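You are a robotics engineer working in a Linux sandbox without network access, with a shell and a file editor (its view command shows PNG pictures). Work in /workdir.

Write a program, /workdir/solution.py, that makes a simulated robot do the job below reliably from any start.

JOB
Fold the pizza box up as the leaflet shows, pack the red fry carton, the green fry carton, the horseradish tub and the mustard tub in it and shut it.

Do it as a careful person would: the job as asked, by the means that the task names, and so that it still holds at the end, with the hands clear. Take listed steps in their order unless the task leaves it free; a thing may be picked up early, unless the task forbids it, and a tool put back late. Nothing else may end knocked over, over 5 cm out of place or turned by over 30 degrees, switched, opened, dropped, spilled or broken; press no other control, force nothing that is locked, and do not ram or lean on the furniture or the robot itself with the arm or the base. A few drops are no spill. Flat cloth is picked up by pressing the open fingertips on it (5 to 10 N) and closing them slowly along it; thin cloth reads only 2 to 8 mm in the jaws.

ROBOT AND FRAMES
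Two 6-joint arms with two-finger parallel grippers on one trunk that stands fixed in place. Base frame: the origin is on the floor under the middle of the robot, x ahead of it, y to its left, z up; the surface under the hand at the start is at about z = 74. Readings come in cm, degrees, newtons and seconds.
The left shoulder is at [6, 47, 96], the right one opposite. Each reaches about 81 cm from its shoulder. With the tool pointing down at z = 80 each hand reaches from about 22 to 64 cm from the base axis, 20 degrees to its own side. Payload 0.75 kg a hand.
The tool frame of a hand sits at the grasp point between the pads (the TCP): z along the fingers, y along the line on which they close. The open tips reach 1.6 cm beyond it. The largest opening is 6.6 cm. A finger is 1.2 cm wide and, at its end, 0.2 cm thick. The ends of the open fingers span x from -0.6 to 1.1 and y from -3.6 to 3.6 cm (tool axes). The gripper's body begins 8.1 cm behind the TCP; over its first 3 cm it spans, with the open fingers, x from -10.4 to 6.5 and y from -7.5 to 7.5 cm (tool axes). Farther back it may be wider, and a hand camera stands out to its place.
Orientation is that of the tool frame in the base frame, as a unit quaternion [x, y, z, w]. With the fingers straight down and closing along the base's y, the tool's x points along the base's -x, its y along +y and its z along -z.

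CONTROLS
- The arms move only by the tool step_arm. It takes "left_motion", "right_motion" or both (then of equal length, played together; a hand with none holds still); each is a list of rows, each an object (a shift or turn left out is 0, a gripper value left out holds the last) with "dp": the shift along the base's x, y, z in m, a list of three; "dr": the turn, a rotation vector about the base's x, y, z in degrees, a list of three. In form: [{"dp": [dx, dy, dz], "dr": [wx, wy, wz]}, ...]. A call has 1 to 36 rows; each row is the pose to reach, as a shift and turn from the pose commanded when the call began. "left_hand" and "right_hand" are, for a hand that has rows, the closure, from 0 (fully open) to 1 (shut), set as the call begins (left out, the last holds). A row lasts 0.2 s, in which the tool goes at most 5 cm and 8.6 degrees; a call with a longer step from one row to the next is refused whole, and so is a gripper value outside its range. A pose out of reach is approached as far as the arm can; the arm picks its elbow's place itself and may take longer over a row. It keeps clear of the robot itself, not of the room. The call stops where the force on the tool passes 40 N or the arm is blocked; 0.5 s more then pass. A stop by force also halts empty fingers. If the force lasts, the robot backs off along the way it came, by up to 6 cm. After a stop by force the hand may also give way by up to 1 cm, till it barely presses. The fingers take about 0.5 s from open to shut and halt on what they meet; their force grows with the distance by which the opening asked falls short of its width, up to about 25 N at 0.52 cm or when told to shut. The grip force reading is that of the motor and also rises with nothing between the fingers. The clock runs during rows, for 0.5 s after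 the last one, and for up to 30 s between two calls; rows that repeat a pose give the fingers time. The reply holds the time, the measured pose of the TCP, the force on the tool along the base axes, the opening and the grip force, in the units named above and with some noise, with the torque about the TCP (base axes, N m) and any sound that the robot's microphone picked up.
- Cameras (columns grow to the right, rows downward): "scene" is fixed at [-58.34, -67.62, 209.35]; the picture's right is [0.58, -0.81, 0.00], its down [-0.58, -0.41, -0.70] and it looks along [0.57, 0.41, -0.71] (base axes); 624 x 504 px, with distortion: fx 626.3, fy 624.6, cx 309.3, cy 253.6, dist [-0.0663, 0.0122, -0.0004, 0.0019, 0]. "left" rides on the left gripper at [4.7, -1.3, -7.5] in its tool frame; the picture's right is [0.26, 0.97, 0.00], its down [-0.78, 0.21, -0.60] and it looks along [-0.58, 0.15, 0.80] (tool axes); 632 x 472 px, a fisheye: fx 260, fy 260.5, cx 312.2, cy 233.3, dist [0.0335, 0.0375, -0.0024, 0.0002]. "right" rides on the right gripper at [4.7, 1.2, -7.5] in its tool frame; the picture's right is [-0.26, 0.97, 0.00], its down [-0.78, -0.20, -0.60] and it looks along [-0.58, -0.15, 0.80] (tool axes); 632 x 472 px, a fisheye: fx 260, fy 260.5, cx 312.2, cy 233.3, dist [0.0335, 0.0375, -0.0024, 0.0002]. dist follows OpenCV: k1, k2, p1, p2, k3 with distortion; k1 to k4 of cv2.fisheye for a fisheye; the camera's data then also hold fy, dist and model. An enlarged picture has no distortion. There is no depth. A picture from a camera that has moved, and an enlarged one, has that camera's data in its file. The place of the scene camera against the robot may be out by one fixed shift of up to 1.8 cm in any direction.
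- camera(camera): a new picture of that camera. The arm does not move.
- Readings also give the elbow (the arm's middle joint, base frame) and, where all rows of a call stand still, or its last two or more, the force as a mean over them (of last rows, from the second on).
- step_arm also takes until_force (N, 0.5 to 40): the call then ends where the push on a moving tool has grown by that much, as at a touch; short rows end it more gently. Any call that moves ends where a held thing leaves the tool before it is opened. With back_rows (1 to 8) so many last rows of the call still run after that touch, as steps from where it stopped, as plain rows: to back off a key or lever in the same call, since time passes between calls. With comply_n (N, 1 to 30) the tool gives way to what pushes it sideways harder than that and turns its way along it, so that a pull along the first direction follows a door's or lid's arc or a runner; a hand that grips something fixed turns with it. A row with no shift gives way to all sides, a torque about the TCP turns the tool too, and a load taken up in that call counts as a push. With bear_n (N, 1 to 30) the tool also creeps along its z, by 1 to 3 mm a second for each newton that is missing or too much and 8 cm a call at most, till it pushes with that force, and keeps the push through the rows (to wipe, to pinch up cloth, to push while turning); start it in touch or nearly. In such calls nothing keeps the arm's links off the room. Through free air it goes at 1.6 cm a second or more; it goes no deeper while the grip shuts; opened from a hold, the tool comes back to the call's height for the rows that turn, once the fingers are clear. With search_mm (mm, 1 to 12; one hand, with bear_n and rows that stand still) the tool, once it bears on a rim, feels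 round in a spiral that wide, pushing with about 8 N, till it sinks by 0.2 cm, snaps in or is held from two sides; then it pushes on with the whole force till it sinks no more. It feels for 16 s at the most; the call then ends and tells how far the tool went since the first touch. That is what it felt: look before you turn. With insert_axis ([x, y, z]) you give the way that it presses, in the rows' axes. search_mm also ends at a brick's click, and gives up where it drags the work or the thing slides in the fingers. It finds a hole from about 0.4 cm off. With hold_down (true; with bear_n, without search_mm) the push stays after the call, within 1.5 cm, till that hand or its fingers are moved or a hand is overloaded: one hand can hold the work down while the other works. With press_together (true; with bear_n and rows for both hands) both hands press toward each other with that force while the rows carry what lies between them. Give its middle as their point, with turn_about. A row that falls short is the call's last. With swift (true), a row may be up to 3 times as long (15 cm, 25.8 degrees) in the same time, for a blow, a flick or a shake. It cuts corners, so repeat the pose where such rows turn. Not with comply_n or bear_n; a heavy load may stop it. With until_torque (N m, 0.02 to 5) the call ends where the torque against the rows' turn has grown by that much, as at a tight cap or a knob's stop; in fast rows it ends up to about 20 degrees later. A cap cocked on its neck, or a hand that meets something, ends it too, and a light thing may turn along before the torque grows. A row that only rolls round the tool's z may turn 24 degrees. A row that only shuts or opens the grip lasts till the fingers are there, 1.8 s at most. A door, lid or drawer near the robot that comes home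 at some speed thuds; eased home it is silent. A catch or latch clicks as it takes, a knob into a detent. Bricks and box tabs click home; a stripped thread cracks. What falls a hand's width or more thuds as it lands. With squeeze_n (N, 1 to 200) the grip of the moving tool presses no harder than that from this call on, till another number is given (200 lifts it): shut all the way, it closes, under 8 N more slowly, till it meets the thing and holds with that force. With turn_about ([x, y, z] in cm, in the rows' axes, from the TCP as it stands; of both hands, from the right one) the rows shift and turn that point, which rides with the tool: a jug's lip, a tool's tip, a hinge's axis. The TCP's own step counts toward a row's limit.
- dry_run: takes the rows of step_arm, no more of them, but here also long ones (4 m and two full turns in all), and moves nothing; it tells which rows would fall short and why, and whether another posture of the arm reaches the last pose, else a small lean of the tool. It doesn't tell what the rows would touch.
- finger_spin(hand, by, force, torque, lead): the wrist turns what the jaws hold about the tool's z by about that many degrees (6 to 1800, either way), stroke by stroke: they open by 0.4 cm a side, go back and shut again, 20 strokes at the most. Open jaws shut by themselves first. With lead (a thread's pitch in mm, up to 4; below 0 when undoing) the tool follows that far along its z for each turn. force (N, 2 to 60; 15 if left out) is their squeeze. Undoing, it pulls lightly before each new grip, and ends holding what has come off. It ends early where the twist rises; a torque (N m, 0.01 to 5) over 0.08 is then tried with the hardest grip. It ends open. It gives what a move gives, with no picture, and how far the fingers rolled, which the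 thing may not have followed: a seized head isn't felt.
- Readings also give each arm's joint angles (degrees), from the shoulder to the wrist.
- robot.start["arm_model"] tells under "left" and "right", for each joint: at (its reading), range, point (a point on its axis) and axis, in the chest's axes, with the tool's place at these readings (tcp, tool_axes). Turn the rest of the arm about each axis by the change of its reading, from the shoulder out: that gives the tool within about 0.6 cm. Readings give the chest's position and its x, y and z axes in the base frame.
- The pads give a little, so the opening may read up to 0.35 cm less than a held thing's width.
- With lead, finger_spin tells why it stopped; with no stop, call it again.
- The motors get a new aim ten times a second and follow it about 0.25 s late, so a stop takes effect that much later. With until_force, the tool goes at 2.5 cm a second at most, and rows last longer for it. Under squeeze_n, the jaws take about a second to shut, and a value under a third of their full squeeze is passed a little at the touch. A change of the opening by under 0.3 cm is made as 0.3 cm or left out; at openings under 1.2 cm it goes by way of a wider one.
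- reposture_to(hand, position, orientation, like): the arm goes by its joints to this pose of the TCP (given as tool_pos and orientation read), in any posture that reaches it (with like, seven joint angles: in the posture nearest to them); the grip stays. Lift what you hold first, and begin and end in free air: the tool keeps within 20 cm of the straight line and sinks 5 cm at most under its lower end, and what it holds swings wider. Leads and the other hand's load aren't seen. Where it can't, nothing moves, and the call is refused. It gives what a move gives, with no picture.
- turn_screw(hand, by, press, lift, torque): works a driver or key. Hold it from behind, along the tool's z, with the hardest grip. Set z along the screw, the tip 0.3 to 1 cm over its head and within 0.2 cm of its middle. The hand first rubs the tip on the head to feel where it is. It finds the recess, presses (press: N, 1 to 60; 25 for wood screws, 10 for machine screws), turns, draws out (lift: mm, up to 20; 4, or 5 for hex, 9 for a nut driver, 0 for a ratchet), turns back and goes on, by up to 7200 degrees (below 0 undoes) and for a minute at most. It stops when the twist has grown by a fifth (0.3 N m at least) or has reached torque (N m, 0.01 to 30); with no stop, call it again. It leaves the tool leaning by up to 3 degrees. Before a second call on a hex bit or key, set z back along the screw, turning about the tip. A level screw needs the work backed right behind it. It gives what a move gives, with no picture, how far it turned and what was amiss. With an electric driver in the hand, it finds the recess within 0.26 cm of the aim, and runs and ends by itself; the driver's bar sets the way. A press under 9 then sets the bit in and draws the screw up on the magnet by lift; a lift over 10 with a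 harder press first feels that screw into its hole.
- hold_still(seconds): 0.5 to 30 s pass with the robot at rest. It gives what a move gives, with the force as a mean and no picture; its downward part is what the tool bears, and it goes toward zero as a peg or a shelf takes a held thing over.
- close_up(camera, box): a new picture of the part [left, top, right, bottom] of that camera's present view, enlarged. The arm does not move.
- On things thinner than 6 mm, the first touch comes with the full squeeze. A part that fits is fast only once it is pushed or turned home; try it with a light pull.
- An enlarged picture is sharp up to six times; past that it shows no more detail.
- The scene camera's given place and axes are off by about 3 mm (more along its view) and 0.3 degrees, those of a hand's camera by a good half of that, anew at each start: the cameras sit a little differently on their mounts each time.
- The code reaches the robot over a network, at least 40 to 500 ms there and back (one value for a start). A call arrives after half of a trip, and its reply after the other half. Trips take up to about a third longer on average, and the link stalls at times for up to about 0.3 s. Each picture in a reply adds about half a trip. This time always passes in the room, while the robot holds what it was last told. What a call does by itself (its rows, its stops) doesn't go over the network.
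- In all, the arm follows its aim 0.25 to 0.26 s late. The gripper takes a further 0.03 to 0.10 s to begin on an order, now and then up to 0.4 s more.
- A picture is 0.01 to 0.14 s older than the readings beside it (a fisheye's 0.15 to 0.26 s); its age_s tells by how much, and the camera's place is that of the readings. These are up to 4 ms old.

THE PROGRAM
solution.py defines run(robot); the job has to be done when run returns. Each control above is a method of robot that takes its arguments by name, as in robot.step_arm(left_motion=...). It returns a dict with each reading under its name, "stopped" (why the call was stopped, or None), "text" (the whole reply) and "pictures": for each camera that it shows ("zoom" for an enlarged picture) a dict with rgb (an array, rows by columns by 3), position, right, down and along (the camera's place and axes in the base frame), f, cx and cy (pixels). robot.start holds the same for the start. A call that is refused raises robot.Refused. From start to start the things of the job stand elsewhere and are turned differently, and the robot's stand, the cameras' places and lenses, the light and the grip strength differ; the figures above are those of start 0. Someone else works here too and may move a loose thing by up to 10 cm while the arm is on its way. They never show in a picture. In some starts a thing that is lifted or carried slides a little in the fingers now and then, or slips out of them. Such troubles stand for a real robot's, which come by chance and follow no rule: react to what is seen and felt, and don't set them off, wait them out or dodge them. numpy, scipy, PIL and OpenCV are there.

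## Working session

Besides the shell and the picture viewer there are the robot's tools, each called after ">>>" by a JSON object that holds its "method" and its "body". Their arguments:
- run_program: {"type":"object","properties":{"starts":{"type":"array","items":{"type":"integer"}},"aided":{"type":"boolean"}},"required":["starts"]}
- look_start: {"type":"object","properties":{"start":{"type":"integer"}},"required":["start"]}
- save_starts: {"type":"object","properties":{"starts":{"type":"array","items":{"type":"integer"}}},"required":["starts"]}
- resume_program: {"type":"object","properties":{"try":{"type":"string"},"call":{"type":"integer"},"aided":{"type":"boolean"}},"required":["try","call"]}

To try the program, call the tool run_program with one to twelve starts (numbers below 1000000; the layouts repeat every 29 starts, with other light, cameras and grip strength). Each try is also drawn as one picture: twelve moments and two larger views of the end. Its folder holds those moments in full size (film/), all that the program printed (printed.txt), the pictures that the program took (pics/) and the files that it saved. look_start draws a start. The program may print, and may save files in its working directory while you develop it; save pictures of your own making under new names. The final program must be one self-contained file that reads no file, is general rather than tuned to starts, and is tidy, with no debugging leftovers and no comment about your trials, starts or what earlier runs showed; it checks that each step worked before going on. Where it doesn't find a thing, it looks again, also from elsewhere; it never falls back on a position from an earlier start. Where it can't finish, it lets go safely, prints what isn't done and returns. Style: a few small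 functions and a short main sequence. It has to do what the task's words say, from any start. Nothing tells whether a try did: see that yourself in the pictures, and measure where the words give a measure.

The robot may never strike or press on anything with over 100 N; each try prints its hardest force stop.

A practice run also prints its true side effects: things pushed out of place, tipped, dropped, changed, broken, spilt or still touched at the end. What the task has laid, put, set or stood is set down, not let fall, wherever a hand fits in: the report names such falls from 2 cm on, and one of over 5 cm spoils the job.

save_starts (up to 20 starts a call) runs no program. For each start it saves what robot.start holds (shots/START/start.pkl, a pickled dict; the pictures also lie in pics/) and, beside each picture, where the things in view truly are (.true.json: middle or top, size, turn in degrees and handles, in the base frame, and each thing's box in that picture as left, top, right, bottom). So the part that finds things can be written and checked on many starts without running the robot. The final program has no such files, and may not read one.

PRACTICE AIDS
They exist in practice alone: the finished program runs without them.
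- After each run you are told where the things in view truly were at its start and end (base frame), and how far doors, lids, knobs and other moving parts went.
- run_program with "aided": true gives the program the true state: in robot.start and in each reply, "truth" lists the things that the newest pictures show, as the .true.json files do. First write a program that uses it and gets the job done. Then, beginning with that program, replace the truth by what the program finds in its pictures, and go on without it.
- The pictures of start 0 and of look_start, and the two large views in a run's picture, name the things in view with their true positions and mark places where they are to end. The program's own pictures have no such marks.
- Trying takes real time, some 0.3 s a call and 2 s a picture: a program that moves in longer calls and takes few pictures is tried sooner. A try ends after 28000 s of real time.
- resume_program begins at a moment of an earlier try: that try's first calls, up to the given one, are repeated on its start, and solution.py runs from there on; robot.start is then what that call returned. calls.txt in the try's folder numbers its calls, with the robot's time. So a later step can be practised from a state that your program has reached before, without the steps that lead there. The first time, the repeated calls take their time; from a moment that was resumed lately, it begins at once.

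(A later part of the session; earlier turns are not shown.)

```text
truly, at the start (base frame, cm): pizza box middle [46.6, 18.6, 74.1], turned -173.0 degrees; red fry carton middle [34.1, -27.1, 75.2], turned 51.0 degrees; pizza box inside top [46.6, 18.4, 74.3], turned -173.0 degrees; green fry carton middle [47.9, -28.5, 75.2], turned 21.0 degrees; horseradish tub middle [33.5, 40.8, 75.3], turned -23.0 degrees; mustard tub middle [42.3, 50.4, 75.3], turned 77.0 degrees; pizza box right lid wing middle [38.8, -7.0, 74.1], turned to 0.0 degrees (shut 90.0, open 0.0); pizza box right back ear middle [36.3, 5.0, 74.1], turned to 0.0 degrees (shut 90.0, open 0.0); pizza box lid middle [49.5, -5.4, 74.1], turned to 0.0 degrees (shut 90.0, open 0.0); pizza box inner wall middle [44.4, 36.7, 74.1], turned to -0.0 degrees (shut 90.0, open 0.0); pizza box wall top middle [44.8, 33.8, 74.1], turned to -0.0 degrees (shut 90.0, open 0.0); pizza box back wall middle [48.1, 6.3, 74.1], turned to -0.0 degrees (shut 90.0, open 0.0); pizza box front wall middle [45.1, 30.8, 74.1], turned to -0.0 degrees (shut 90.0, open 0.0); pizza box right front ear middle [33.4, 29.3, 74.1], turned to -0.0 degrees (shut 90.0, open 0.0); pizza box right side middle [34.9, 17.2, 74.1], turned to 0.0 degrees (shut 90.0, open 0.0); pizza box lid flap middle [50.8, -16.7, 74.1], turned to 0.0 degrees (shut 90.0, open 0.0)
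truly, at the end (base frame, cm): pizza box middle [35.4, 3.2, 74.1], turned -171.0 degrees; pizza box inside top [35.4, 3.1, 74.3], turned -171.0 degrees; blue peg tin middle [42.0, -46.0, 75.5], turned -90.0 degrees; clothes peg middle [41.0, -55.5, 74.5], turned -90.0 degrees; pizza box wall top middle [33.8, 12.5, 79.5], turned to 80.1 degrees (shut 90.0, open 0.0); pizza box front wall middle [33.8, 12.8, 76.8], turned to 89.6 degrees (shut 90.0, open 0.0); pizza box inner wall middle [33.9, 12.1, 77.0], turned to 99.0 degrees (shut 90.0, open 0.0); breaded fry middle [37.3, 61.7, 75.3], turned -93.0 degrees; pizza box lid flap middle [34.0, 11.6, 76.6], turned to 85.5 degrees (shut 90.0, open 0.0); pizza box right back ear middle [30.8, -7.0, 76.8], turned to 89.5 degrees (shut 90.0, open 0.0); breaded fry middle [37.3, 66.9, 75.3], turned -89.0 degrees; pizza box back wall middle [37.0, -6.4, 76.8], turned to 87.8 degrees (shut 90.0, open 0.0); breaded fry middle [50.7, 61.7, 75.3], turned -89.0 degrees; pizza box lid middle [35.5, 2.5, 79.1], turned to 94.3 degrees (shut 90.0, open 0.0); pizza box right side middle [26.3, 1.7, 76.8], turned to 89.9 degrees (shut 90.0, open 0.0); breaded fry middle [37.3, 72.1, 75.3], turned -92.0 degrees
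truly, parts that move: pizza box right lid wing turns from 90 (shut) to 0 (open) degrees: 0 at the start, 0 to 172 on the way, 98 at the end; pizza box right back ear turns from 90 (shut) to 0 (open) degrees: 0 at the start, -62 to 171.8 on the way, 89.5 at the end; pizza box lid turns from 90 (shut) to 0 (open) degrees: 0 at the start, -7.7 to 94.3 on the way, 94.3 at the end; pizza box inner wall turns from 90 (shut) to 0 (open) degrees: -0 at the start, -0 to 110.2 on the way, 99 at the end; pizza box wall top turns from 90 (shut) to 0 (open) degrees: -0 at the start, -0 to 96.1 on the way, 80.1 at the end; pizza box back wall turns from 90 (shut) to 0 (open) degrees: -0 at the start, -0 to 90.5 on the way, 87.8 at the end; pizza box front wall turns from 90 (shut) to 0 (open) degrees: -0 at the start, -0.2 to 90.5 on the way, 89.6 at the end; pizza box right front ear turns from 90 (shut) to 0 (open) degrees: -0 at the start, -62 to 152.6 on the way, 89.6 at the end

start 54: the program ran to its end; ended at 1452 s after 791 calls; force stops 1, the hardest at 46 N; side effects: none; picture: runs/080_start54/film.png
truly, at the start (base frame, cm): pizza box middle [49.3, 20.2, 74.1], turned 177.0 degrees; red fry carton middle [36.4, -27.6, 75.2], turned 134.0 degrees; pizza box inside top [49.3, 20.0, 74.3], turned 177.0 degrees; green fry carton middle [59.5, -25.7, 75.2], turned -178.0 degrees; horseradish tub middle [37.5, 51.5, 75.3], turned 24.0 degrees; mustard tub middle [55.2, 47.5, 75.3], turned -26.0 degrees; pizza box right front ear middle [38.3, 33.1, 74.1], turned to -0.0 degrees (shut 90.0, open 0.0); pizza box front wall middle [50.1, 32.5, 74.1], turned to -0.0 degrees (shut 90.0, open 0.0); pizza box right side middle [37.5, 20.9,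 74.1], turned to 0.0 degrees (shut 90.0, open 0.0); pizza box wall top middle [50.2, 35.5, 74.1], turned to -0.0 degrees (shut 90.0, open 0.0); pizza box inner wall middle [50.4, 38.4, 74.1], turned to -0.0 degrees (shut 90.0, open 0.0); pizza box right lid wing middle [37.1, -3.6, 74.1], turned to 0.0 degrees (shut 90.0, open 0.0); pizza box left front ear middle [61.8, 31.7, 74.1], turned to -0.0 degrees (shut 90.0, open 0.0); pizza box right back ear middle [36.8, 8.6, 74.1], turned to 0.0 degrees (shut 90.0, open 0.0); pizza box left side middle [61.1, 19.5, 74.1], turned to 0.0 degrees (shut 90.0, open 0.0); pizza box back wall middle [48.6, 7.9, 74.1], turned to -0.0 degrees (shut 90.0, open 0.0)
truly, at the end (base frame, cm): pizza box middle [37.6, 2.0, 74.1], turned -166.0 degrees; red fry carton middle [38.8, -3.1, 75.5], turned 99.0 degrees; pizza box inside top [37.6, 1.9, 74.3], turned -166.0 degrees; green fry carton middle [37.8, 2.3, 75.5], turned 99.0 degrees; horseradish tub middle [40.1, 8.1, 75.6], turned 7.0 degrees; mustard tub middle [33.3, 6.9, 75.6], turned -43.0 degrees; blue peg tin middle [42.0, -46.0, 75.5], turned -90.0 degrees; clothes peg middle [41.0, -55.5, 74.5], turned -90.0 degrees; pizza box right lid wing middle [31.2, -7.6, 86.7], turned to 97.1 degrees (shut 90.0, open 0.0); pizza box wall top middle [35.4, 11.1, 79.5], turned to 87.8 degrees (shut 90.0, open 0.0); breaded fry middle [37.3, 61.7, 75.3], turned -93.0 degrees; pizza box front wall middle [35.3, 11.4, 76.8], turned to 89.5 degrees (shut 90.0, open 0.0); pizza box lid middle [39.9, -7.6, 87.1], turned to 55.9 degrees (shut 90.0, open 0.0); pizza box right back ear middle [33.8, -8.5, 76.7], turned to 89.3 degrees (shut 90.0, open 0.0); pizza box lid flap middle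 [38.9, -3.2, 97.2], turned to 30.0 degrees (shut 90.0, open 0.0); breaded fry middle [37.3, 66.9, 75.3], turned -89.0 degrees
truly, parts that move: pizza box right front ear turns from 90 (shut) to 0 (open) degrees: -0 at the start, -32.9 to 155.5 on the way, 89.6 at the end; pizza box front wall turns from 90 (shut) to 0 (open) degrees: -0 at the start, -0.2 to 90.6 on the way, 89.5 at the end; pizza box right side turns from 90 (shut) to 0 (open) degrees: 0 at the start, 0 to 147.9 on the way, 91.4 at the end; pizza box wall top turns from 90 (shut) to 0 (open) degrees: -0 at the start, -0.1 to 96.8 on the way, 87.8 at the end; pizza box inner wall turns from 90 (shut) to 0 (open) degrees: -0 at the start, -0 to 110 on the way, 91.4 at the end; pizza box right lid wing turns from 90 (shut) to 0 (open) degrees: 0 at the start, 0 to 172 on the way, 97.1 at the end; pizza box left front ear turns from 90 (shut) to 0 (open) degrees: -0 at the start, -23.7 to 151.5 on the way, 89.6 at the end; pizza box right back ear turns from 90 (shut) to 0 (open) degrees: 0 at the start, -32.9 to 171.7 on the way, 89.3 at the end
Stopped: it did not come right. Not done: shut lid

start 55: the program ran to its end; ended at 1552 s after 672 calls; force stops 3, the hardest at 47 N; side effects: none; picture: runs/080_start55/film.png
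truly, at the start (base frame, cm): pizza box middle [50.2, 28.3, 74.1], turned 168.0 degrees; red fry carton middle [40.7, -23.5, 75.2], turned -37.0 degrees; pizza box inside top [50.1, 28.1, 74.3], turned 168.0 degrees; green fry carton middle [60.0, -25.6, 75.2], turned -115.0 degrees; horseradish tub middle [32.7, 37.6, 75.3], turned -126.0 degrees; mustard tub middle [34.3, 54.8, 75.3], turned -59.0 degrees; pizza box right lid wing middle [34.6, 6.5, 74.1], turned to 0.0 degrees (shut 90.0, open 0.0); pizza box lid flap middle [42.9, -6.4, 74.1], turned to 0.0 degrees (shut 90.0, open 0.0); pizza box lid middle [45.2, 4.7, 74.1], turned to 0.0 degrees (shut 90.0, open 0.0); pizza box right side middle [38.6, 30.7, 74.1], turned to 0.0 degrees (shut 90.0, open 0.0); pizza box right back ear middle [36.1, 18.7, 74.1], turned to 0.0 degrees (shut 90.0, open 0.0); pizza box right front ear middle [41.1, 42.7, 74.1], turned to -0.0 degrees (shut 90.0, open 0.0); pizza box back wall middle [47.6, 16.2, 74.1], turned to -0.0 degrees (shut 90.0, open 0.0); pizza box front wall middle [52.7, 40.4, 74.1], turned to -0.0 degrees (shut 90.0, open 0.0); pizza box left lid wing middle [55.7, 2.1, 74.1], turned to 0.0 degrees (shut 90.0, open 0.0); pizza box wall top middle [53.3, 43.3, 74.1], turned to -0.0 degrees (shut 90.0, open 0.0)
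truly, at the end (base frame, cm): pizza box middle [35.8, 3.9, 74.1], turned -174.0 degrees; pizza box inside top [35.8, 3.7, 74.3], turned -174.0 degrees; blue peg tin middle [47.0, -41.2, 75.5], turned -91.0 degrees; pizza box wall top middle [34.7, 13.2, 79.5], turned to 80.4 degrees (shut 90.0, open 0.0); clothes peg middle [46.0, -50.5, 74.5], turned -90.0 degrees; pizza box front wall middle [34.7, 13.5, 76.8], turned to 89.6 degrees (shut 90.0, open 0.0); pizza box inner wall middle [34.8, 12.8, 77.0], turned to 98.8 degrees (shut 90.0, open 0.0); pizza box right back ear middle [30.6, -6.1, 76.8], turned to 89.5 degrees (shut 90.0, open 0.0); breaded fry middle [42.3, 66.7, 75.3], turned -93.0 degrees; pizza box back wall middle [36.8, -5.8, 76.8], turned to 87.8 degrees (shut 90.0, open 0.0); pizza box lid middle [35.8, 3.2, 79.1], turned to 94.3 degrees (shut 90.0, open 0.0); pizza box right side middle [26.7, 2.9, 76.8], turned to 90.0 degrees (shut 90.0, open 0.0); pizza box right lid wing middle [27.5, 2.5, 77.0], turned to 98.6 degrees (shut 90.0, open 0.0); breaded fry middle [42.3, 71.9, 75.3], turned -89.0 degrees; pizza box left lid wing middle [44.1, 4.4, 77.0], turned to 98.9 degrees (shut 90.0, open 0.0); pizza box left side middle [44.9, 4.9, 76.8], turned to 89.6 degrees (shut 90.0, open 0.0)
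truly, parts that move: pizza box right lid wing turns from 90 (shut) to 0 (open) degrees: 0 at the start, -0.2 to 172 on the way, 98.6 at the end; pizza box lid flap turns from 90 (shut) to 0 (open) degrees: 0 at the start, -24.5 to 115.9 on the way, 85.5 at the end; pizza box lid turns from 90 (shut) to 0 (open) degrees: 0 at the start, -7.8 to 94.3 on the way, 94.3 at the end; pizza box right side turns from 90 (shut) to 0 (open) degrees: 0 at the start, 0 to 151.3 on the way, 90 at the end; pizza box right back ear turns from 90 (shut) to 0 (open) degrees: 0 at the start, -46.7 to 167.7 on the way, 89.5 at the end; pizza box right front ear turns from 90 (shut) to 0 (open) degrees: -0 at the start, -46.7 to 153.5 on the way, 89.6 at the end; pizza box back wall turns from 90 (shut) to 0 (open) degrees: -0 at the start, -0 to 90.6 on the way, 87.8 at the end; pizza box front wall turns from 90 (shut) to 0 (open) degrees: -0 at the start, -0.3 to 90.5 on the way, 89.6 at the end

start 56: the program ran to its end; ended at 1297 s after 607 calls; force stops 0; side effects: none; picture: runs/080_start56/film.png
truly, at the start (base frame, cm): pizza box middle [41.7, 13.2, 74.1], turned 170.0 degrees; red fry carton middle [44.4, -33.1, 75.2], turned 76.0 degrees; pizza box inside top [41.6, 13.1, 74.3], turned 170.0 degrees; green fry carton middle [64.0, -29.4, 75.2], turned -85.0 degrees; horseradish tub middle [48.7, 40.4, 75.3], turned 138.0 degrees; mustard tub middle [58.0, 46.4, 75.3], turned -71.0 degrees; pizza box wall top middle [44.4, 28.3, 74.1], turned to -0.0 degrees (shut 90.0, open 0.0); pizza box front wall middle [43.9, 25.3, 74.1], turned to -0.0 degrees (shut 90.0, open 0.0); pizza box inner wall middle [44.9, 31.2, 74.1], turned to -0.0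 degrees (shut 90.0, open 0.0); pizza box right front ear middle [32.2, 27.4, 74.1], turned to -0.0 degrees (shut 90.0, open 0.0); pizza box lid middle [37.3, -10.5, 74.1], turned to 0.0 degrees (shut 90.0, open 0.0); pizza box right side middle [30.0, 15.3, 74.1], turned to -0.0 degrees (shut 90.0, open 0.0); pizza box left front ear middle [55.5, 23.2, 74.1], turned to -0.0 degrees (shut 90.0, open 0.0); pizza box right lid wing middle [26.6, -8.9, 74.1], turned to 0.0 degrees (shut 90.0, open 0.0); pizza box lid flap middle [35.3, -21.7, 74.1], turned to 0.0 degrees (shut 90.0, open 0.0); pizza box back wall middle [39.4, 1.1, 74.1], turned to -0.0 degrees (shut 90.0, open 0.0)
truly, at the end (base frame, cm): pizza box middle [36.8, 3.8, 74.1], turned -175.0 degrees; pizza box inside top [36.8, 3.6, 74.3], turned -175.0 degrees; pizza box wall top middle [36.0, 13.1, 79.5], turned to 80.8 degrees (shut 90.0, open 0.0); pizza box right front ear middle [29.8, 12.5, 76.8], turned to 89.6 degrees (shut 90.0, open 0.0); breaded fry middle [42.3, 56.7, 75.3], turned -93.0 degrees; pizza box front wall middle [36.0, 13.4, 76.8], turned to 89.5 degrees (shut 90.0, open 0.0); blue peg tin middle [47.0, -51.0, 75.5], turned -90.0 degrees; pizza box inner wall middle [36.0, 12.7, 76.9], turned to 98.4 degrees (shut 90.0, open 0.0); pizza box lid flap middle [36.1, 12.2, 76.6], turned to 85.6 degrees (shut 90.0, open 0.0); breaded fry middle [42.3, 61.9, 75.3], turned -89.0 degrees; clothes peg middle [46.0, -60.5, 74.5], turned -90.0 degrees; pizza box right back ear middle [31.5, -6.1, 76.8], turned to 89.8 degrees (shut 90.0, open 0.0); breaded fry middle [42.3, 67.1, 75.3], turned -92.0 degrees; pizza box back wall middle [37.7, -6.0, 76.8], turned to 87.8 degrees (shut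 90.0, open 0.0); pizza box right side middle [27.7, 2.9, 76.8], turned to 89.6 degrees (shut 90.0, open 0.0); pizza box lid middle [36.9, 3.1, 79.1], turned to 94.3 degrees (shut 90.0, open 0.0)
truly, parts that move: pizza box wall top turns from 90 (shut) to 0 (open) degrees: -0 at the start, -0.1 to 96.5 on the way, 80.8 at the end; pizza box front wall turns from 90 (shut) to 0 (open) degrees: -0 at the start, -0.3 to 90.5 on the way, 89.5 at the end; pizza box inner wall turns from 90 (shut) to 0 (open) degrees: -0 at the start, -0.1 to 109.5 on the way, 98.4 at the end; pizza box right front ear turns from 90 (shut) to 0 (open) degrees: -0 at the start, -70.8 to 150 on the way, 89.6 at the end; pizza box lid turns from 90 (shut) to 0 (open) degrees: 0 at the start, -7.1 to 94.3 on the way, 94.3 at the end; pizza box right side turns from 90 (shut) to 0 (open) degrees: -0 at the start, -0 to 158.5 on the way, 89.6 at the end; pizza box left front ear turns from 90 (shut) to 0 (open) degrees: -0 at the start, -31.1 to 152.9 on the way, 89.6 at the end; pizza box right lid wing turns from 90 (shut) to 0 (open) degrees: 0 at the start, 0 to 172 on the way, 98.3 at the end

start 35: the program ran to its end; ended at 1116 s after 612 calls; force stops 0; side effects: none; picture: runs/080_start35/film.png
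truly, at the start (base frame, cm): pizza box middle [48.3, 23.6, 74.1], turned 151.0 degrees; red fry carton middle [34.1, -24.7, 75.2], turned 12.0 degrees; pizza box inside top [48.3, 23.4, 74.3], turned 151.0 degrees; green fry carton middle [73.5, -21.7, 75.2], turned 45.0 degrees; horseradish tub middle [29.2, 41.6, 75.3], turned -1.0 degrees; mustard tub middle [39.8, 50.5, 75.3], turned 26.0 degrees; pizza box right front ear middle [43.9, 40.0, 74.1], turned to -0.0 degrees (shut 90.0, open 0.0); pizza box right side middle [38.0, 29.3, 74.1], turned to 0.0 degrees (shut 90.0, open 0.0); pizza box front wall middle [54.3, 34.4, 74.1], turned to -0.0 degrees (shut 90.0, open 0.0); pizza box wall top middle [55.8, 37.0, 74.1], turned to -0.0 degrees (shut 90.0, open 0.0); pizza box lid flap middle [31.2, -7.5, 74.1], turned to 0.0 degrees (shut 90.0, open 0.0); pizza box inner wall middle [57.2, 39.5, 74.1], turned to -0.0 degrees (shut 90.0, open 0.0); pizza box lid middle [36.7, 2.5, 74.1], turned to 0.0 degrees (shut 90.0, open 0.0); pizza box right lid wing middle [27.0, 7.4, 74.1], turned to 0.0 degrees (shut 90.0, open 0.0); pizza box right back ear middle [32.1, 18.6, 74.1], turned to 0.0 degrees (shut 90.0, open 0.0); breaded fry middle [37.3, 61.7, 75.3], turned -93.0 degrees
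truly, at the end (base frame, cm): pizza box middle [35.9, 4.0, 74.1], turned -175.0 degrees; pizza box inside top [35.9, 3.8, 74.3], turned -175.0 degrees; blue peg tin middle [42.0, -46.0, 75.5], turned -90.0 degrees; pizza box wall top middle [35.0, 13.3, 79.5], turned to 80.3 degrees (shut 90.0, open 0.0); clothes peg middle [41.0, -55.5, 74.5], turned -90.0 degrees; pizza box front wall middle [35.0, 13.6, 76.8], turned to 89.5 degrees (shut 90.0, open 0.0); pizza box inner wall middle [35.0, 12.9, 77.0], turned to 98.8 degrees (shut 90.0, open 0.0); pizza box lid flap middle [35.1, 12.4, 77.5], turned to 88.0 degrees (shut 90.0, open 0.0); breaded fry middle [37.3, 61.7, 75.3], turned -93.0 degrees; breaded fry middle [37.3, 66.9, 75.3], turned -89.0 degrees; pizza box right back ear middle [30.6, -5.9, 76.8], turned to 90.1 degrees (shut 90.0, open 0.0); pizza box back wall middle [36.8, -5.8, 76.8], turned to 87.6 degrees (shut 90.0, open 0.0); pizza box lid middle [36.0, 3.2, 79.6], turned to 91.6 degrees (shut 90.0, open 0.0); pizza box right lid wing middle [27.5, 2.8, 77.5], turned to 97.2 degrees (shut 90.0, open 0.0); pizza box right side middle [26.8, 3.1, 76.8], turned to 90.1 degrees (shut 90.0, open 0.0); breaded fry middle [50.7, 61.7, 75.3], turned -89.0 degrees
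truly, parts that move: pizza box right front ear turns from 90 (shut) to 0 (open) degrees: -0 at the start, -46.8 to 150 on the way, 89.6 at the end; pizza box right side turns from 90 (shut) to 0 (open) degrees: 0 at the start, 0 to 151.3 on the way, 90.1 at the end; pizza box front wall turns from 90 (shut) to 0 (open) degrees: -0 at the start, -0.2 to 90.5 on the way, 89.5 at the end; pizza box wall top turns from 90 (shut) to 0 (open) degrees: -0 at the start, -0 to 96.6 on the way, 80.3 at the end; pizza box lid flap turns from 90 (shut) to 0 (open) degrees: 0 at the start, -19.2 to 119.9 on the way, 88 at the end; pizza box inner wall turns from 90 (shut) to 0 (open) degrees: -0 at the start, -0 to 109.8 on the way, 98.8 at the end; pizza box lid turns from 90 (shut) to 0 (open) degrees: 0 at the start, -6.7 to 91.6 on the way, 91.6 at the end; pizza box right lid wing turns from 90 (shut) to 0 (open) degrees: 0 at the start, -0.2 to 172 on the way, 97.2 at the end

start 42: the program ran to its end; ended at 1024 s after 548 calls; force stops 0; side effects: none; picture: runs/080_start42/film.png
truly, at the start (base frame, cm): pizza box middle [46.8, 12.1, 74.1], turned 171.0 degrees; red fry carton middle [43.5, -29.1, 75.2], turned 83.0 degrees; pizza box inside top [46.8, 12.0, 74.3], turned 171.0 degrees; green fry carton middle [69.4, -28.6, 75.2], turned -107.0 degrees; horseradish tub middle [46.9, 40.8, 75.3], turned -55.0 degrees; mustard tub middle [64.1, 49.0, 75.3], turned 19.0 degrees; pizza box right front ear middle [37.0, 26.0, 74.1], turned to -0.0 degrees (shut 90.0, open 0.0); pizza box right side middle [35.1, 13.9, 74.1], turned to -0.0 degrees (shut 90.0, open 0.0); pizza box right lid wing middle [32.5, -10.5, 74.1], turned to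 0.0 degrees (shut 90.0, open 0.0); pizza box front wall middle [48.6, 24.3, 74.1], turned to -0.0 degrees (shut 90.0, open 0.0); pizza box lid middle [43.2, -11.7, 74.1], turned to 0.0 degrees (shut 90.0, open 0.0); pizza box wall top middle [49.1, 27.3, 74.1], turned to -0.0 degrees (shut 90.0, open 0.0); pizza box right back ear middle [33.3, 1.8, 74.1], turned to 0.0 degrees (shut 90.0, open 0.0); pizza box inner wall middle [49.5, 30.2, 74.1], turned to -0.0 degrees (shut 90.0, open 0.0); pizza box back wall middle [45.0, -0.1, 74.1], turned to -0.0 degrees (shut 90.0, open 0.0); pizza box lid flap middle [41.5, -22.9, 74.1], turned to 0.0 degrees (shut 90.0, open 0.0)
truly, at the end (base frame, cm): pizza box middle [39.7, 1.6, 74.1], turned -175.0 degrees; pizza box inside top [39.7, 1.5, 74.3], turned -175.0 degrees; pizza box wall top middle [38.8, 10.9, 79.5], turned to 81.2 degrees (shut 90.0, open 0.0); blue peg tin middle [52.0, -46.0, 75.5], turned -90.0 degrees; pizza box front wall middle [38.8, 11.3, 76.8], turned to 89.5 degrees (shut 90.0, open 0.0); pizza box inner wall middle [38.9, 10.6, 76.9], turned to 98.0 degrees (shut 90.0, open 0.0); clothes peg middle [51.0, -55.5, 74.5], turned -90.0 degrees; pizza box right back ear middle [34.3, -8.2, 76.8], turned to 89.5 degrees (shut 90.0, open 0.0); breaded fry middle [47.3, 61.7, 75.3], turned -93.0 degrees; pizza box back wall middle [40.5, -8.1, 76.8], turned to 87.8 degrees (shut 90.0, open 0.0); pizza box right side middle [30.5, 0.8, 76.8], turned to 89.7 degrees (shut 90.0, open 0.0); pizza box right lid wing middle [31.3, 0.5, 77.0], turned to 98.1 degrees (shut 90.0, open 0.0); breaded fry middle [47.3, 66.9, 75.3], turned -89.0 degrees; pizza box left back ear middle [46.7, -7.1, 76.8], turned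 to 89.5 degrees (shut 90.0, open 0.0); pizza box lid middle [39.7, 0.9, 79.1], turned to 94.3 degrees (shut 90.0, open 0.0)
truly, parts that move: pizza box right front ear turns from 90 (shut) to 0 (open) degrees: -0 at the start, -41.9 to 156.9 on the way, 89.6 at the end; pizza box right side turns from 90 (shut) to 0 (open) degrees: -0 at the start, -0 to 150.1 on the way, 89.7 at the end; pizza box right lid wing turns from 90 (shut) to 0 (open) degrees: 0 at the start, 0 to 172 on the way, 98.1 at the end; pizza box front wall turns from 90 (shut) to 0 (open) degrees: -0 at the start, -0.2 to 90.5 on the way, 89.5 at the end; pizza box lid turns from 90 (shut) to 0 (open) degrees: 0 at the start, -6.5 to 94.3 on the way, 94.3 at the end; pizza box wall top turns from 90 (shut) to 0 (open) degrees: -0 at the start, -0 to 96.1 on the way, 81.2 at the end; pizza box right back ear turns from 90 (shut) to 0 (open) degrees: 0 at the start, -41.8 to 171.7 on the way, 89.5 at the end; pizza box inner wall turns from 90 (shut) to 0 (open) degrees: -0 at the start, -0 to 110.3 on the way, 98 at the end

start 32: the program ran to its end; ended at 1314 s after 678 calls; force stops 0; side effects: none; picture: runs/080_start32/film.png
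truly, at the start (base frame, cm): pizza box middle [37.3, 16.7, 74.1], turned 163.0 degrees; red fry carton middle [32.6, -28.2, 75.2], turned -12.0 degrees; pizza box inside top [37.2, 16.5, 74.3], turned 163.0 degrees; green fry carton middle [70.9, -26.2, 75.2], turned 141.0 degrees; horseradish tub middle [69.6, 35.2, 75.3], turned -70.0 degrees; mustard tub middle [57.7, 44.4, 75.3], turned -173.0 degrees; pizza box lid middle [30.3, -6.4, 74.1], turned to -0.0 degrees (shut 90.0, open 0.0); pizza box left lid wing middle [40.5, -9.9, 74.1], turned to 0.0 degrees (shut 90.0, open 0.0); pizza box lid flap middle [27.0, -17.2, 74.1], turned to 0.0 degrees (shut 90.0, open 0.0); pizza box back wall middle [33.7, 4.9, 74.1], turned to -0.0 degrees (shut 90.0, open 0.0); pizza box left back ear middle [45.0, 1.5, 74.1], turned to 0.0 degrees (shut 90.0, open 0.0); pizza box right lid wing middle [19.8, -3.6, 74.1], turned to 0.0 degrees (shut 90.0, open 0.0); pizza box front wall middle [40.9, 28.5, 74.1], turned to -0.0 degrees (shut 90.0, open 0.0); pizza box wall top middle [41.7, 31.3, 74.1], turned to -0.0 degrees (shut 90.0, open 0.0); pizza box inner wall middle [42.6, 34.2, 74.1], turned to -0.0 degrees (shut 90.0, open 0.0); pizza box right back ear middle [22.4, 8.4, 74.1], turned to 0.0 degrees (shut 90.0, open 0.0)
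truly, at the end (base frame, cm): pizza box middle [36.3, 2.9, 74.1], turned -171.0 degrees; pizza box inside top [36.3, 2.7, 74.3], turned -171.0 degrees; blue peg tin middle [42.0, -46.0, 75.5], turned -90.0 degrees; clothes peg middle [41.0, -55.5, 74.5], turned -90.0 degrees; pizza box wall top middle [34.8, 12.1, 79.5], turned to 81.4 degrees (shut 90.0, open 0.0); pizza box front wall middle [34.7, 12.4, 76.8], turned to 89.5 degrees (shut 90.0, open 0.0); breaded fry middle [37.3, 61.7, 75.3], turned -93.0 degrees; pizza box inner wall middle [34.8, 11.7, 76.9], turned to 97.7 degrees (shut 90.0, open 0.0); pizza box right back ear middle [31.6, -7.3, 76.8], turned to 90.0 degrees (shut 90.0, open 0.0); breaded fry middle [37.3, 66.9, 75.3], turned -89.0 degrees; pizza box back wall middle [37.8, -6.7, 76.8], turned to 88.7 degrees (shut 90.0, open 0.0); breaded fry middle [50.7, 61.7, 75.3], turned -89.0 degrees; pizza box lid middle [36.4, 2.3, 79.1], turned to 93.4 degrees (shut 90.0, open 0.0); breaded fry middle [37.3, 72.1, 75.3], turned -92.0 degrees; pizza box right side middle [27.2, 1.4, 76.8], turned to 89.9 degrees (shut 90.0, open 0.0); pizza box right lid wing middle [28.0, 1.2, 77.0], turned to 97.5 degrees (shut 90.0, open 0.0)
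truly, parts that move: pizza box lid turns from 90 (shut) to 0 (open) degrees: -0 at the start, -2 to 93.4 on the way, 93.4 at the end; pizza box left lid wing turns from 90 (shut) to 0 (open) degrees: 0 at the start, 0 to 172 on the way, 98 at the end; pizza box lid flap turns from 90 (shut) to 0 (open) degrees: 0 at the start, -16.6 to 115.5 on the way, 86.6 at the end; pizza box back wall turns from 90 (shut) to 0 (open) degrees: -0 at the start, -0 to 90.5 on the way, 88.7 at the end; pizza box left back ear turns from 90 (shut) to 0 (open) degrees: 0 at the start, -27.9 to 157.9 on the way, 91.3 at the end; pizza box right lid wing turns from 90 (shut) to 0 (open) degrees: 0 at the start, -0.5 to 172 on the way, 97.5 at the end; pizza box front wall turns from 90 (shut) to 0 (open) degrees: -0 at the start, -0.3 to 90.5 on the way, 89.5 at the end; pizza box wall top turns from 90 (shut) to 0 (open) degrees: -0 at the start, -0 to 95.7 on the way, 81.4 at the end

start 38: the program ran to its end; ended at 1271 s after 655 calls; force stops 2, the hardest at 46 N; side effects: none; picture: runs/080_start38/film.png
truly, at the start (base frame, cm): pizza box middle [42.6, 8.4, 74.1], turned -165.0 degrees; red fry carton middle [46.0, -33.6, 75.2], turned 81.0 degrees; pizza box inside top [42.6, 8.2, 74.3], turned -165.0 degrees; green fry carton middle [66.2, -31.8, 75.2], turned -130.0 degrees; horseradish tub middle [34.1, 37.7, 75.3], turned -53.0 degrees; mustard tub middle [56.4, 41.0, 75.3], turned -22.0 degrees; pizza box front wall middle [39.4, 20.3, 74.1], turned to -0.0 degrees (shut 90.0, open 0.0); pizza box wall top middle [38.6, 23.2, 74.1], turned to -0.0 degrees (shut 90.0, open 0.0); pizza box inner wall middle [37.9, 26.0, 74.1], turned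 to -0.0 degrees (shut 90.0, open 0.0); pizza box right front ear middle [28.0, 17.2, 74.1], turned to -0.0 degrees (shut 90.0, open 0.0); pizza box right side middle [31.2, 5.4, 74.1], turned to 0.0 degrees (shut 90.0, open 0.0); pizza box left front ear middle [50.8, 23.3, 74.1], turned to -0.0 degrees (shut 90.0, open 0.0); pizza box left side middle [54.0, 11.4, 74.1], turned to 0.0 degrees (shut 90.0, open 0.0); pizza box right back ear middle [34.3, -6.5, 74.1], turned to 0.0 degrees (shut 90.0, open 0.0); pizza box right lid wing middle [38.4, -18.0, 74.1], turned to 0.0 degrees (shut 90.0, open 0.0); pizza box back wall middle [45.7, -3.5, 74.1], turned to -0.0 degrees (shut 90.0, open 0.0)
truly, at the end (base frame, cm): pizza box middle [36.2, 3.1, 74.1], turned -176.0 degrees; pizza box inside top [36.2, 2.9, 74.3], turned -176.0 degrees; pizza box wall top middle [35.5, 12.4, 79.5], turned to 80.4 degrees (shut 90.0, open 0.0); breaded fry middle [42.3, 56.7, 75.3], turned -93.0 degrees; blue peg tin middle [47.0, -51.0, 75.5], turned -90.0 degrees; pizza box front wall middle [35.4, 12.7, 76.8], turned to 89.6 degrees (shut 90.0, open 0.0); pizza box inner wall middle [35.5, 12.0, 77.0], turned to 98.7 degrees (shut 90.0, open 0.0); breaded fry middle [42.3, 61.9, 75.3], turned -89.0 degrees; clothes peg middle [46.0, -60.5, 74.5], turned -90.0 degrees; pizza box right back ear middle [30.6, -6.7, 76.8], turned to 89.5 degrees (shut 90.0, open 0.0); pizza box back wall middle [36.9, -6.7, 76.8], turned to 87.8 degrees (shut 90.0, open 0.0); breaded fry middle [42.3, 67.1, 75.3], turned -92.0 degrees; breaded fry middle [55.7, 56.7, 75.3], turned -89.0 degrees; pizza box right side middle [27.0, 2.4, 76.8], turned to 89.9 degrees (shut 90.0, open 0.0); pizza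 box lid middle [36.2, 2.4, 79.1], turned to 94.3 degrees (shut 90.0, open 0.0); pizza box right lid wing middle [27.8, 2.0, 77.0], turned to 98.0 degrees (shut 90.0, open 0.0)
truly, parts that move: pizza box front wall turns from 90 (shut) to 0 (open) degrees: -0 at the start, -0.3 to 90.3 on the way, 89.6 at the end; pizza box wall top turns from 90 (shut) to 0 (open) degrees: -0 at the start, -0.1 to 96.9 on the way, 80.4 at the end; pizza box inner wall turns from 90 (shut) to 0 (open) degrees: -0 at the start, -0 to 110.9 on the way, 98.7 at the end; pizza box right front ear turns from 90 (shut) to 0 (open) degrees: -0 at the start, -53.6 to 153.8 on the way, 89.6 at the end; pizza box right side turns from 90 (shut) to 0 (open) degrees: 0 at the start, 0 to 153.3 on the way, 89.9 at the end; pizza box left front ear turns from 90 (shut) to 0 (open) degrees: -0 at the start, -59.3 to 151.5 on the way, 89.6 at the end; pizza box left side turns from 90 (shut) to 0 (open) degrees: 0 at the start, 0 to 155 on the way, 89.7 at the end; pizza box right back ear turns from 90 (shut) to 0 (open) degrees: 0 at the start, -53.5 to 170.3 on the way, 89.5 at the end

start 44: the program ran to its end; ended at 1364 s after 595 calls; force stops 0; side effects: none; picture: runs/080_start44/film.png
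truly, at the start (base frame, cm): pizza box middle [45.3, 11.2, 74.1], turned -170.0 degrees; red fry carton middle [51.5, -33.0, 75.2], turned -152.0 degrees; pizza box inside top [45.3, 11.0, 74.3], turned -170.0 degrees; green fry carton middle [69.9, -30.8, 75.2], turned 176.0 degrees; horseradish tub middle [59.7, 31.9, 75.3], turned 66.0 degrees; mustard tub middle [72.6, 38.5, 75.3], turned -65.0 degrees; pizza box right front ear middle [31.6, 21.2, 74.1], turned to -0.0 degrees (shut 90.0, open 0.0); pizza box front wall middle [43.2, 23.3, 74.1], turned to -0.0 degrees (shut 90.0, open 0.0); pizza box wall top middle [42.7, 26.3, 74.1], turned to -0.0 degrees (shut 90.0, open 0.0); pizza box right back ear middle [35.8, -2.9, 74.1], turned to 0.0 degrees (shut 90.0, open 0.0); pizza box inner wall middle [42.2, 29.2, 74.1], turned to -0.0 degrees (shut 90.0, open 0.0); pizza box right side middle [33.7, 9.2, 74.1], turned to 0.0 degrees (shut 90.0, open 0.0); pizza box right lid wing middle [38.9, -14.8, 74.1], turned to 0.0 degrees (shut 90.0, open 0.0); pizza box left front ear middle [54.9, 25.3, 74.1], turned to -0.0 degrees (shut 90.0, open 0.0); pizza box back wall middle [47.4, -1.0, 74.1], turned to -0.0 degrees (shut 90.0, open 0.0); pizza box left side middle [57.0, 13.2, 74.1], turned to 0.0 degrees (shut 90.0, open 0.0)
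truly, at the end (base frame, cm): pizza box middle [37.3, 3.7, 74.1], turned -172.0 degrees; pizza box inside top [37.3, 3.6, 74.3], turned -172.0 degrees; pizza box wall top middle [36.0, 13.0, 79.5], turned to 80.5 degrees (shut 90.0, open 0.0); blue peg tin middle [47.0, -51.0, 75.5], turned -90.0 degrees; breaded fry middle [42.3, 56.7, 75.3], turned -93.0 degrees; pizza box front wall middle [36.0, 13.3, 76.8], turned to 89.5 degrees (shut 90.0, open 0.0); pizza box inner wall middle [36.1, 12.6, 77.0], turned to 98.6 degrees (shut 90.0, open 0.0); pizza box lid flap middle [36.1, 12.2, 77.5], turned to 88.0 degrees (shut 90.0, open 0.0); breaded fry middle [42.3, 61.9, 75.3], turned -89.0 degrees; pizza box right back ear middle [32.3, -6.4, 76.8], turned to 89.5 degrees (shut 90.0, open 0.0); breaded fry middle [42.3, 67.1, 75.3], turned -92.0 degrees; pizza box back wall middle [38.6, -6.0, 76.8], turned to 87.6 degrees (shut 90.0, open 0.0); pizza box lid middle [37.4, 3.0, 79.6], turned to 91.6 degrees (shut 90.0, open 0.0); breaded fry middle [55.7, 56.7, 75.3], turned -89.0 degrees; pizza box right lid wing middle [29.0, 2.3, 77.5], turned to 98.3 degrees (shut 90.0, open 0.0); pizza box right side middle [28.2, 2.5, 76.8], turned to 89.8 degrees (shut 90.0, open 0.0)
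truly, parts that move: pizza box right front ear turns from 90 (shut) to 0 (open) degrees: -0 at the start, -59.3 to 153.5 on the way, 89.6 at the end; pizza box front wall turns from 90 (shut) to 0 (open) degrees: -0 at the start, -0.3 to 90.3 on the way, 89.5 at the end; pizza box wall top turns from 90 (shut) to 0 (open) degrees: -0 at the start, -0 to 97.6 on the way, 80.5 at the end; pizza box right back ear turns from 90 (shut) to 0 (open) degrees: 0 at the start, -59.2 to 169.3 on the way, 89.5 at the end; pizza box inner wall turns from 90 (shut) to 0 (open) degrees: -0 at the start, -0 to 110.1 on the way, 98.6 at the end; pizza box right side turns from 90 (shut) to 0 (open) degrees: 0 at the start, 0 to 154.9 on the way, 89.8 at the end; pizza box right lid wing turns from 90 (shut) to 0 (open) degrees: 0 at the start, -0.4 to 172 on the way, 98.3 at the end; pizza box left front ear turns from 90 (shut) to 0 (open) degrees: -0 at the start, -27.9 to 151.1 on the way, 89.6 at the end
```

```bash
cd /workdir/runs; sed -n '/raise_front/,$p' 080_start47/res.txt | cut -c1-220 | head -70; echo ------; sed -n '/shut lid/,$p' 080_start54/res.txt | cut -c1-220 | head -90
```

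```text
-- 224 raise_front front
sweep (1, 0)
  seen off 228 [-0.3   0.31  0.48] 0.86 BE- -18/-0
[232 413s] taken 5.6 | 39.6 10.2 74.1 -176.0 
  seen off 239 [-0.29  0.27  0.44] 0.85 BE- -18/-0
[239 424s] pried True | 39.6 10.2 74.1 -176.0  inner=11
[245 437s] sweep [-2.  1.  2.] | 39.8 10.1 74.1 -176.0  front=11 inner=29
  seen off 249 [-0.36  0.27 -0.21] 0.80 top 51/-1 inner -10/29 BE- -18/-0
[249 441s] NOT DONE raise_front front | 39.8 10.1 74.1 -176.0 
sweep (1, 0)
[254 457s] sweep [-2. -2.  7.] | 39.8 10.1 74.1 -176.0  front=84 top=12 inner=104 FE-=89
  seen off 258 [-0.36  0.27 -0.23] 0.86 top 39/1 inner 18/56 BE- -18/-0
[258 460s] DONE raise_front front | 39.8 10.1 74.1 -176.0  front=44 top=1 inner=56
-- 258 roll_front inner
  seen off 263 [-0.36  0.3  -0.23] 0.87 top 39/1 inner 18/56 BE- -18/-0
[269 478s] closed 3.02 [-0. -5.  8.] | 39.8 10.1 74.1 -176.0  front=90 top=28 inner=119 S-=85
[270 479s] squeezed 1.54 [-9. 10. 17.] | 39.9 10.0 74.1 -177.0  top=42 inner=125
[271 481s] squeezed 0.81 [ 2. -2. -0.] | 39.9 10.0 74.1 -177.0  top=57 inner=122 S-=88
[272 483s] pushed 16 0.81 [-6.  4. 34.] | 39.9 10.0 74.1 -177.0  top=60 inner=120
[275 487s] squeezed 0.81 [-7.  8.  5.] | 39.8 10.1 74.1 -177.0  top=58 inner=122
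[276 490s] pushed 16 0.87 [ 1. -3. 21.] | 39.8 10.1 74.1 -177.0  top=60 inner=119
[277 491s] pushed 23 0.87 [ 1. -4. 21.] | 39.8 10.1 74.1 -177.0 
[278 492s] pushed 30 0.87 [ 4. -6. 21.] | 39.8 10.1 74.1 -177.0 
[281 498s] squeezed 0.81 [-8.  7.  2.] | 39.8 10.2 74.1 -176.0  top=58 inner=121
[282 500s] pushed 16 0.84 [-4.  0. 26.] | 39.8 10.1 74.1 -176.0  top=60 inner=119
[283 501s] pushed 23 0.84 [-1. -0. 29.] | 39.8 10.1 74.1 -176.0 
  seen off 289 [-0.34  0.28 -0.05] 0.88 top 58/34 inner 54/71 BE- -18/-0
[289 507s] NOT DONE roll_front inner | 39.6 10.4 74.1 -175.0  front=52 top=34 inner=71 S-=83
  seen off 293 [-0.34  0.47 -0.11] 0.80 top 58/34 inner 54/71 BE- -18/-0
STOP stopped in row 2 (left hand): the force on the tool passed its limit at 40 N (the readings are from after the 
[299 522s] closed 3.94 [ 1. -2.  6.] | 39.6 10.3 74.1 -175.0  front=86 top=48 inner=61 FE+=93 S-=92 FE-=121
[299 522s] TROUBLE Failed('the inner wall would not fold down between the fingers') [('roll_front', 1166)] | 39.6 10.3 74.1 -175.0 
  seen off 311 [-0.3   0.52 -0.31] 0.83 top 58/35 inner 54/68
hold (90, 35, 1)
  seen off 316 [-0.28  0.48 -0.37] 0.76 inner 54/68 BE- -18/-0
  seen off 324 [-0.28  0.48 -0.37] 0.77 top 58/35 inner 54/68 BE- -18/-0
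STOP stopped in row 3 (left hand): the force on the tool passed its limit at 40 N (the readings are from after the 
[329 565s] closed 4.64 [ 2. -3.  7.] | 39.8 10.1 74.1 -176.0  front=79 top=58 inner=53 FE+=95 FE-=124
[329 565s] TROUBLE Failed('the inner wall would not fold down between the fingers') [('roll_front', 1166)] | 39.8 10.1 74.1 -176.0 
  seen off 341 [-0.3   0.51 -0.15] 0.83 top 58/39
hold (90, 35, 1)
  seen off 346 [-0.29  0.47 -0.17] 0.87 BE- -18/-0
  seen off 354 [-0.36  0.51 -0.07] 0.89 top 58/39 BE- -18/-0
STOP stopped in row 2 (left hand): the force on the tool passed its limit at 40 N (the readings are from after the 
[359 607s] closed 4.61 [ 2. -1.  7.] | 39.9 10.1 74.1 -176.0 
[359 607s] TROUBLE Failed('the inner wall would not fold down between the fingers') [('roll_front', 1166)] | 39.9 10.1 74.1 -176.0 
  seen off 371 [-0.29  0.52 -0.26] 0.83 top 58/40
------
-- 571 shut lid
hold (270, 45, 1)
  seen off 575 [-0.65  0.41  3.49] 0.67
shut (-1, 0)
  seen off 584 [-0.77  0.61  3.52] 0.46 W- 95/70
[587 1033s] lid [  4. -12.   4.] [-2.  4. 17.] | 36.5 3.0 74.1 -171.0  front=90
[588 1034s] lid [  3. -12.   5.] [-2.  4. 17.] | 36.5 3.0 74.1 -171.0 
[589 1035s] lid [ 0. -0.  2.] [-2.  4. 16.] | 36.6 3.1 74.1 -171.0  lid=1
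[590 1037s] lid [ 1. -1. -5.] [-0.  4. 16.] | 36.6 3.1 74.1 -171.0 
[591 1038s] lid [ 0. -1. -5.] [ 0.  3. 15.] | 36.6 3.1 74.1 -171.0 
[592 1040s] lid [-2. -3. -1.] [-1.  4. 15.] | 36.6 3.1 74.1 -171.0 
[593 1041s] lid [-5. -5.  3.] [-2.  3. 16.] | 36.6 3.1 74.1 -171.0  back=67 lid=3
[594 1042s] lid [-5. -2.  3.] [-2.  3. 15.] | 36.6 3.1 74.1 -171.0  back=75
[595 1044s] lid [-5. -4.  4.] [-2.  3. 15.] | 36.6 3.1 74.1 -171.0 
[596 1045s] lid [-4. -4.  4.] [-2.  3. 16.] | 36.6 3.1 74.1 -171.0  back=88
[597 1047s] lid [-5. -4.  4.] [-2.  2. 15.] | 36.6 3.1 74.1 -171.0  back=90 lid=10
[598 1048s] lid [-6. -6.  5.] [-2.  3. 15.] | 36.6 3.1 74.1 -171.0  lid=21
[599 1049s] lid [ 1. -4. -3.] [-3.  4. 15.] | 36.6 3.1 74.1 -171.0  lid=30
[600 1050s] lid [ 0. -4. -3.] [-2.  4. 16.] | 36.6 3.1 74.1 -171.0  lid=40
[601 1051s] lid [ -6. -17.   8.] [-4.  5. 17.] | 37.0 3.4 74.1 -170.0  W-=69
  seen off 607 [-0.97  0.11  0.18] 0.57 lid 76/42 W- 95/60
[607 1056s] let go | 36.3 5.7 74.1 -170.0  lid=42 BE+=92 W-=60
tuck (-1, 0)
[612 1077s] tucking [-5.  4.  4.] | 36.3 5.7 74.1 -170.0  lid=48
[613 1079s] tucking [-4.  1.  5.] | 36.3 5.7 74.1 -170.0  lid=52
[614 1081s] tucking [ 5. -2. -8.] | 36.2 5.6 74.1 -170.0  lid=69 flap=54
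[616 1089s] tucking [ 3. -2. -7.] | 36.2 5.6 74.1 -170.0  lid=86 flap=46
  seen off 622 [-0.86  0.15  0.38] 0.53 flap 82/51
  seen off 626 [-0.78 -0.16  0.02] 0.48 flap 73/51
[626 1111s] NOT DONE shut lid | 36.2 5.6 74.1 -171.0  back=52 lid=52 flap=51 W-=11
hold (270, 45, 1)
  seen off 630 [-0.97  0.2   0.78] 0.75
shut (-1, 0)
  seen off 637 [-0.78 -1.54 -0.07] 0.72 lid 9/52 flap 73/51
  seen off 641 [-0.71 -1.95 -0.21] 0.67 lid 11/52 flap 74/51
[644 1149s] lid [ 1. -1.  3.] [-0. -0.  1.] | 36.2 5.6 74.1 -171.0  BE+=89
[645 1150s] lid [-5. -6.  1.] [-1. -0.  2.] | 36.2 5.6 74.1 -171.0 
[646 1152s] lid [ 7.  5. -2.] [-1. -0.  3.] | 36.2 5.6 74.1 -171.0 
[647 1153s] lid [ 7.  5. -3.] [-1. -1.  2.] | 36.2 5.6 74.1 -171.0 
[648 1154s] lid [-2.  1.  2.] [-1. -0.  2.] | 36.2 5.6 74.1 -171.0 
[649 1155s] lid [1. 2. 3.] [-0. -0.  2.] | 36.2 5.6 74.1 -171.0 
[650 1157s] lid [ 2. -1.  3.] [-1. -0.  1.] | 36.2 5.6 74.1 -171.0 
[651 1158s] lid [-1. -0.  3.] [ 0. -0.  1.] | 36.2 5.6 74.1 -171.0 
[652 1160s] lid [-4. -2.  3.] [-2.  1.  0.] | 36.2 5.6 74.1 -171.0 
[653 1161s] lid [-4. -4.  3.] [-1.  0.  2.] | 36.2 5.6 74.1 -171.0 
[654 1162s] lid [-5. -5.  4.] [-0.  0.  2.] | 36.2 5.6 74.1 -171.0  back=56
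[655 1163s] lid [-6. -5.  4.] [-1.  0.  3.] | 36.2 5.6 74.1 -171.0  back=61 lid=54
[656 1164s] lid [-2. -5.  0.] [-1.  0.  2.] | 36.2 6.0 74.1 -170.0  back=63
[657 1166s] lid [-2. -6.  2.] [-1.  0.  1.] | 36.3 6.2 74.1 -171.0  lid=59 BE+=92
[658 1167s] lid [ -3. -12.   9.] [-0.  3.  2.] | 36.9 6.7 74.1 -170.0  back=65 BE+=96
  seen off 664 [-0.14 -4.76  0.17] 0.58 back 92/67 lid 79/58
[664 1171s] let go | 36.5 9.0 74.1 -171.0  back=67 W+=105
tuck (-1, 0)
[669 1189s] tucking [-9. 15. 17.] | 37.4 3.8 74.1 -173.0  top=88 inner=91 back=90 lid=68
[670 1191s] tucking [-5. 10. 10.] | 37.4 4.0 74.1 -172.0  flap=53 BE-=94
[671 1193s] tucking [ 6.  1. -7.] | 37.6 4.2 74.1 -172.0  lid=70 flap=45
[673 1202s] tucking [ 4. -2. -8.] | 37.6 4.2 74.1 -172.0  lid=87 flap=26 W+=98
  seen off 678 [-0.81  0.09 -0.14] 0.63 flap 86/30
  seen off 682 [-0.8   0.07 -0.36] 0.50 flap 61/30
[682 1216s] NOT DONE shut lid | 37.5 4.2 74.1 -172.0  back=52 lid=54 flap=30 BE+=91 W-=6
hold (270, 45, 1)
  seen off 686 [-0.89  0.17  0.48] 0.73
shut (-1, 0)
  seen off 693 [-0.62 -1.73  0.26] 0.66 lid 10/54 flap 60/30
  seen off 697 [-0.56 -2.13  0.08] 0.65 lid 12/54 flap 62/30
[700 1252s] lid [ 1. -1.  4.] [-1.  2. 13.] | 37.5 4.1 74.1 -172.0 
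[701 1253s] lid [-7. -6.  2.] [-2.  2. 13.] | 37.5 4.1 74.1 -172.0 
[702 1254s] lid [5. 4. 0.] [-2.  2. 12.] | 37.5 4.1 74.1 -172.0 
[703 1256s] lid [0. 2. 3.] [-2.  3. 13.] | 37.5 4.1 74.1 -172.0 
[704 1257s] lid [1. 0. 4.] [-2.  3. 13.] | 37.5 4.1 74.1 -172.0 
[705 1258s] lid [1. 2. 3.] [-1.  3. 14.] | 37.5 4.1 74.1 -172.0 
[706 1260s] lid [ 0. -1.  4.] [-1.  2. 13.] | 37.5 4.1 74.1 -172.0 
[707 1261s] lid [-2.  0.  3.] [-1.  2. 14.] | 37.5 4.1 74.1 -172.0 
[708 1262s] lid [-6. -3.  4.] [-2.  2. 13.] | 37.5 4.1 74.1 -172.0 
[709 1264s] lid [-6. -3.  4.] [-2.  2. 13.] | 37.5 4.1 74.1 -172.0 
[710 1265s] lid [-5. -4.  3.] [-2.  1. 13.] | 37.5 4.1 74.1 -172.0 
[711 1266s] lid [-5. -5.  3.] [-1.  2. 12.] | 37.5 4.1 74.1 -172.0  back=58
[712 1267s] lid [-3. -4. -0.] [-1.  2. 13.] | 37.5 4.1 74.1 -172.0  back=61 lid=58
[713 1268s] lid [ -4. -10.   3.] [-2.  2. 13.] | 37.6 4.2 74.1 -172.0  lid=60 BE+=95
[714 1270s] lid [ -5. -14.   9.] [-2.  3. 15.] | 38.2 4.5 74.1 -170.0  back=64 BE+=99
  seen off 719 [-0.14 -4.71  0.22] 0.64 back 93/65 lid 79/59
[719 1274s] let go | 37.5 7.3 74.1 -171.0  back=65 lid=59 W+=100 BE+=102
tuck (-1, 0)
[724 1287s] tucking [-10.  21.  16.] | 39.0 0.8 74.1 -169.0  back=91 lid=64 W+=102 BE+=99 FE-=91 BE-=99
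[725 1289s] tucking [-5. 11.  7.] | 38.5 0.7 74.1 -167.0  lid=74
[726 1291s] tucking [ 5. -1. -8.] | 38.5 0.7 74.1 -167.0  lid=76 flap=16
[728 1300s] tucking [ 3. -3. -5.] | 37.7 1.5 74.1 -166.0  lid=87 flap=25 W+=98
  seen off 734 [-0.81  0.2   0.59] 0.50 lid 11/54 flap 81/30
  seen off 738 [-0.74 -0.02  0.51] 0.44 lid 10/54 flap 61/30
[738 1321s] NOT DONE shut lid | 37.6 1.5 74.1 -167.0  back=52 lid=54 flap=30
```

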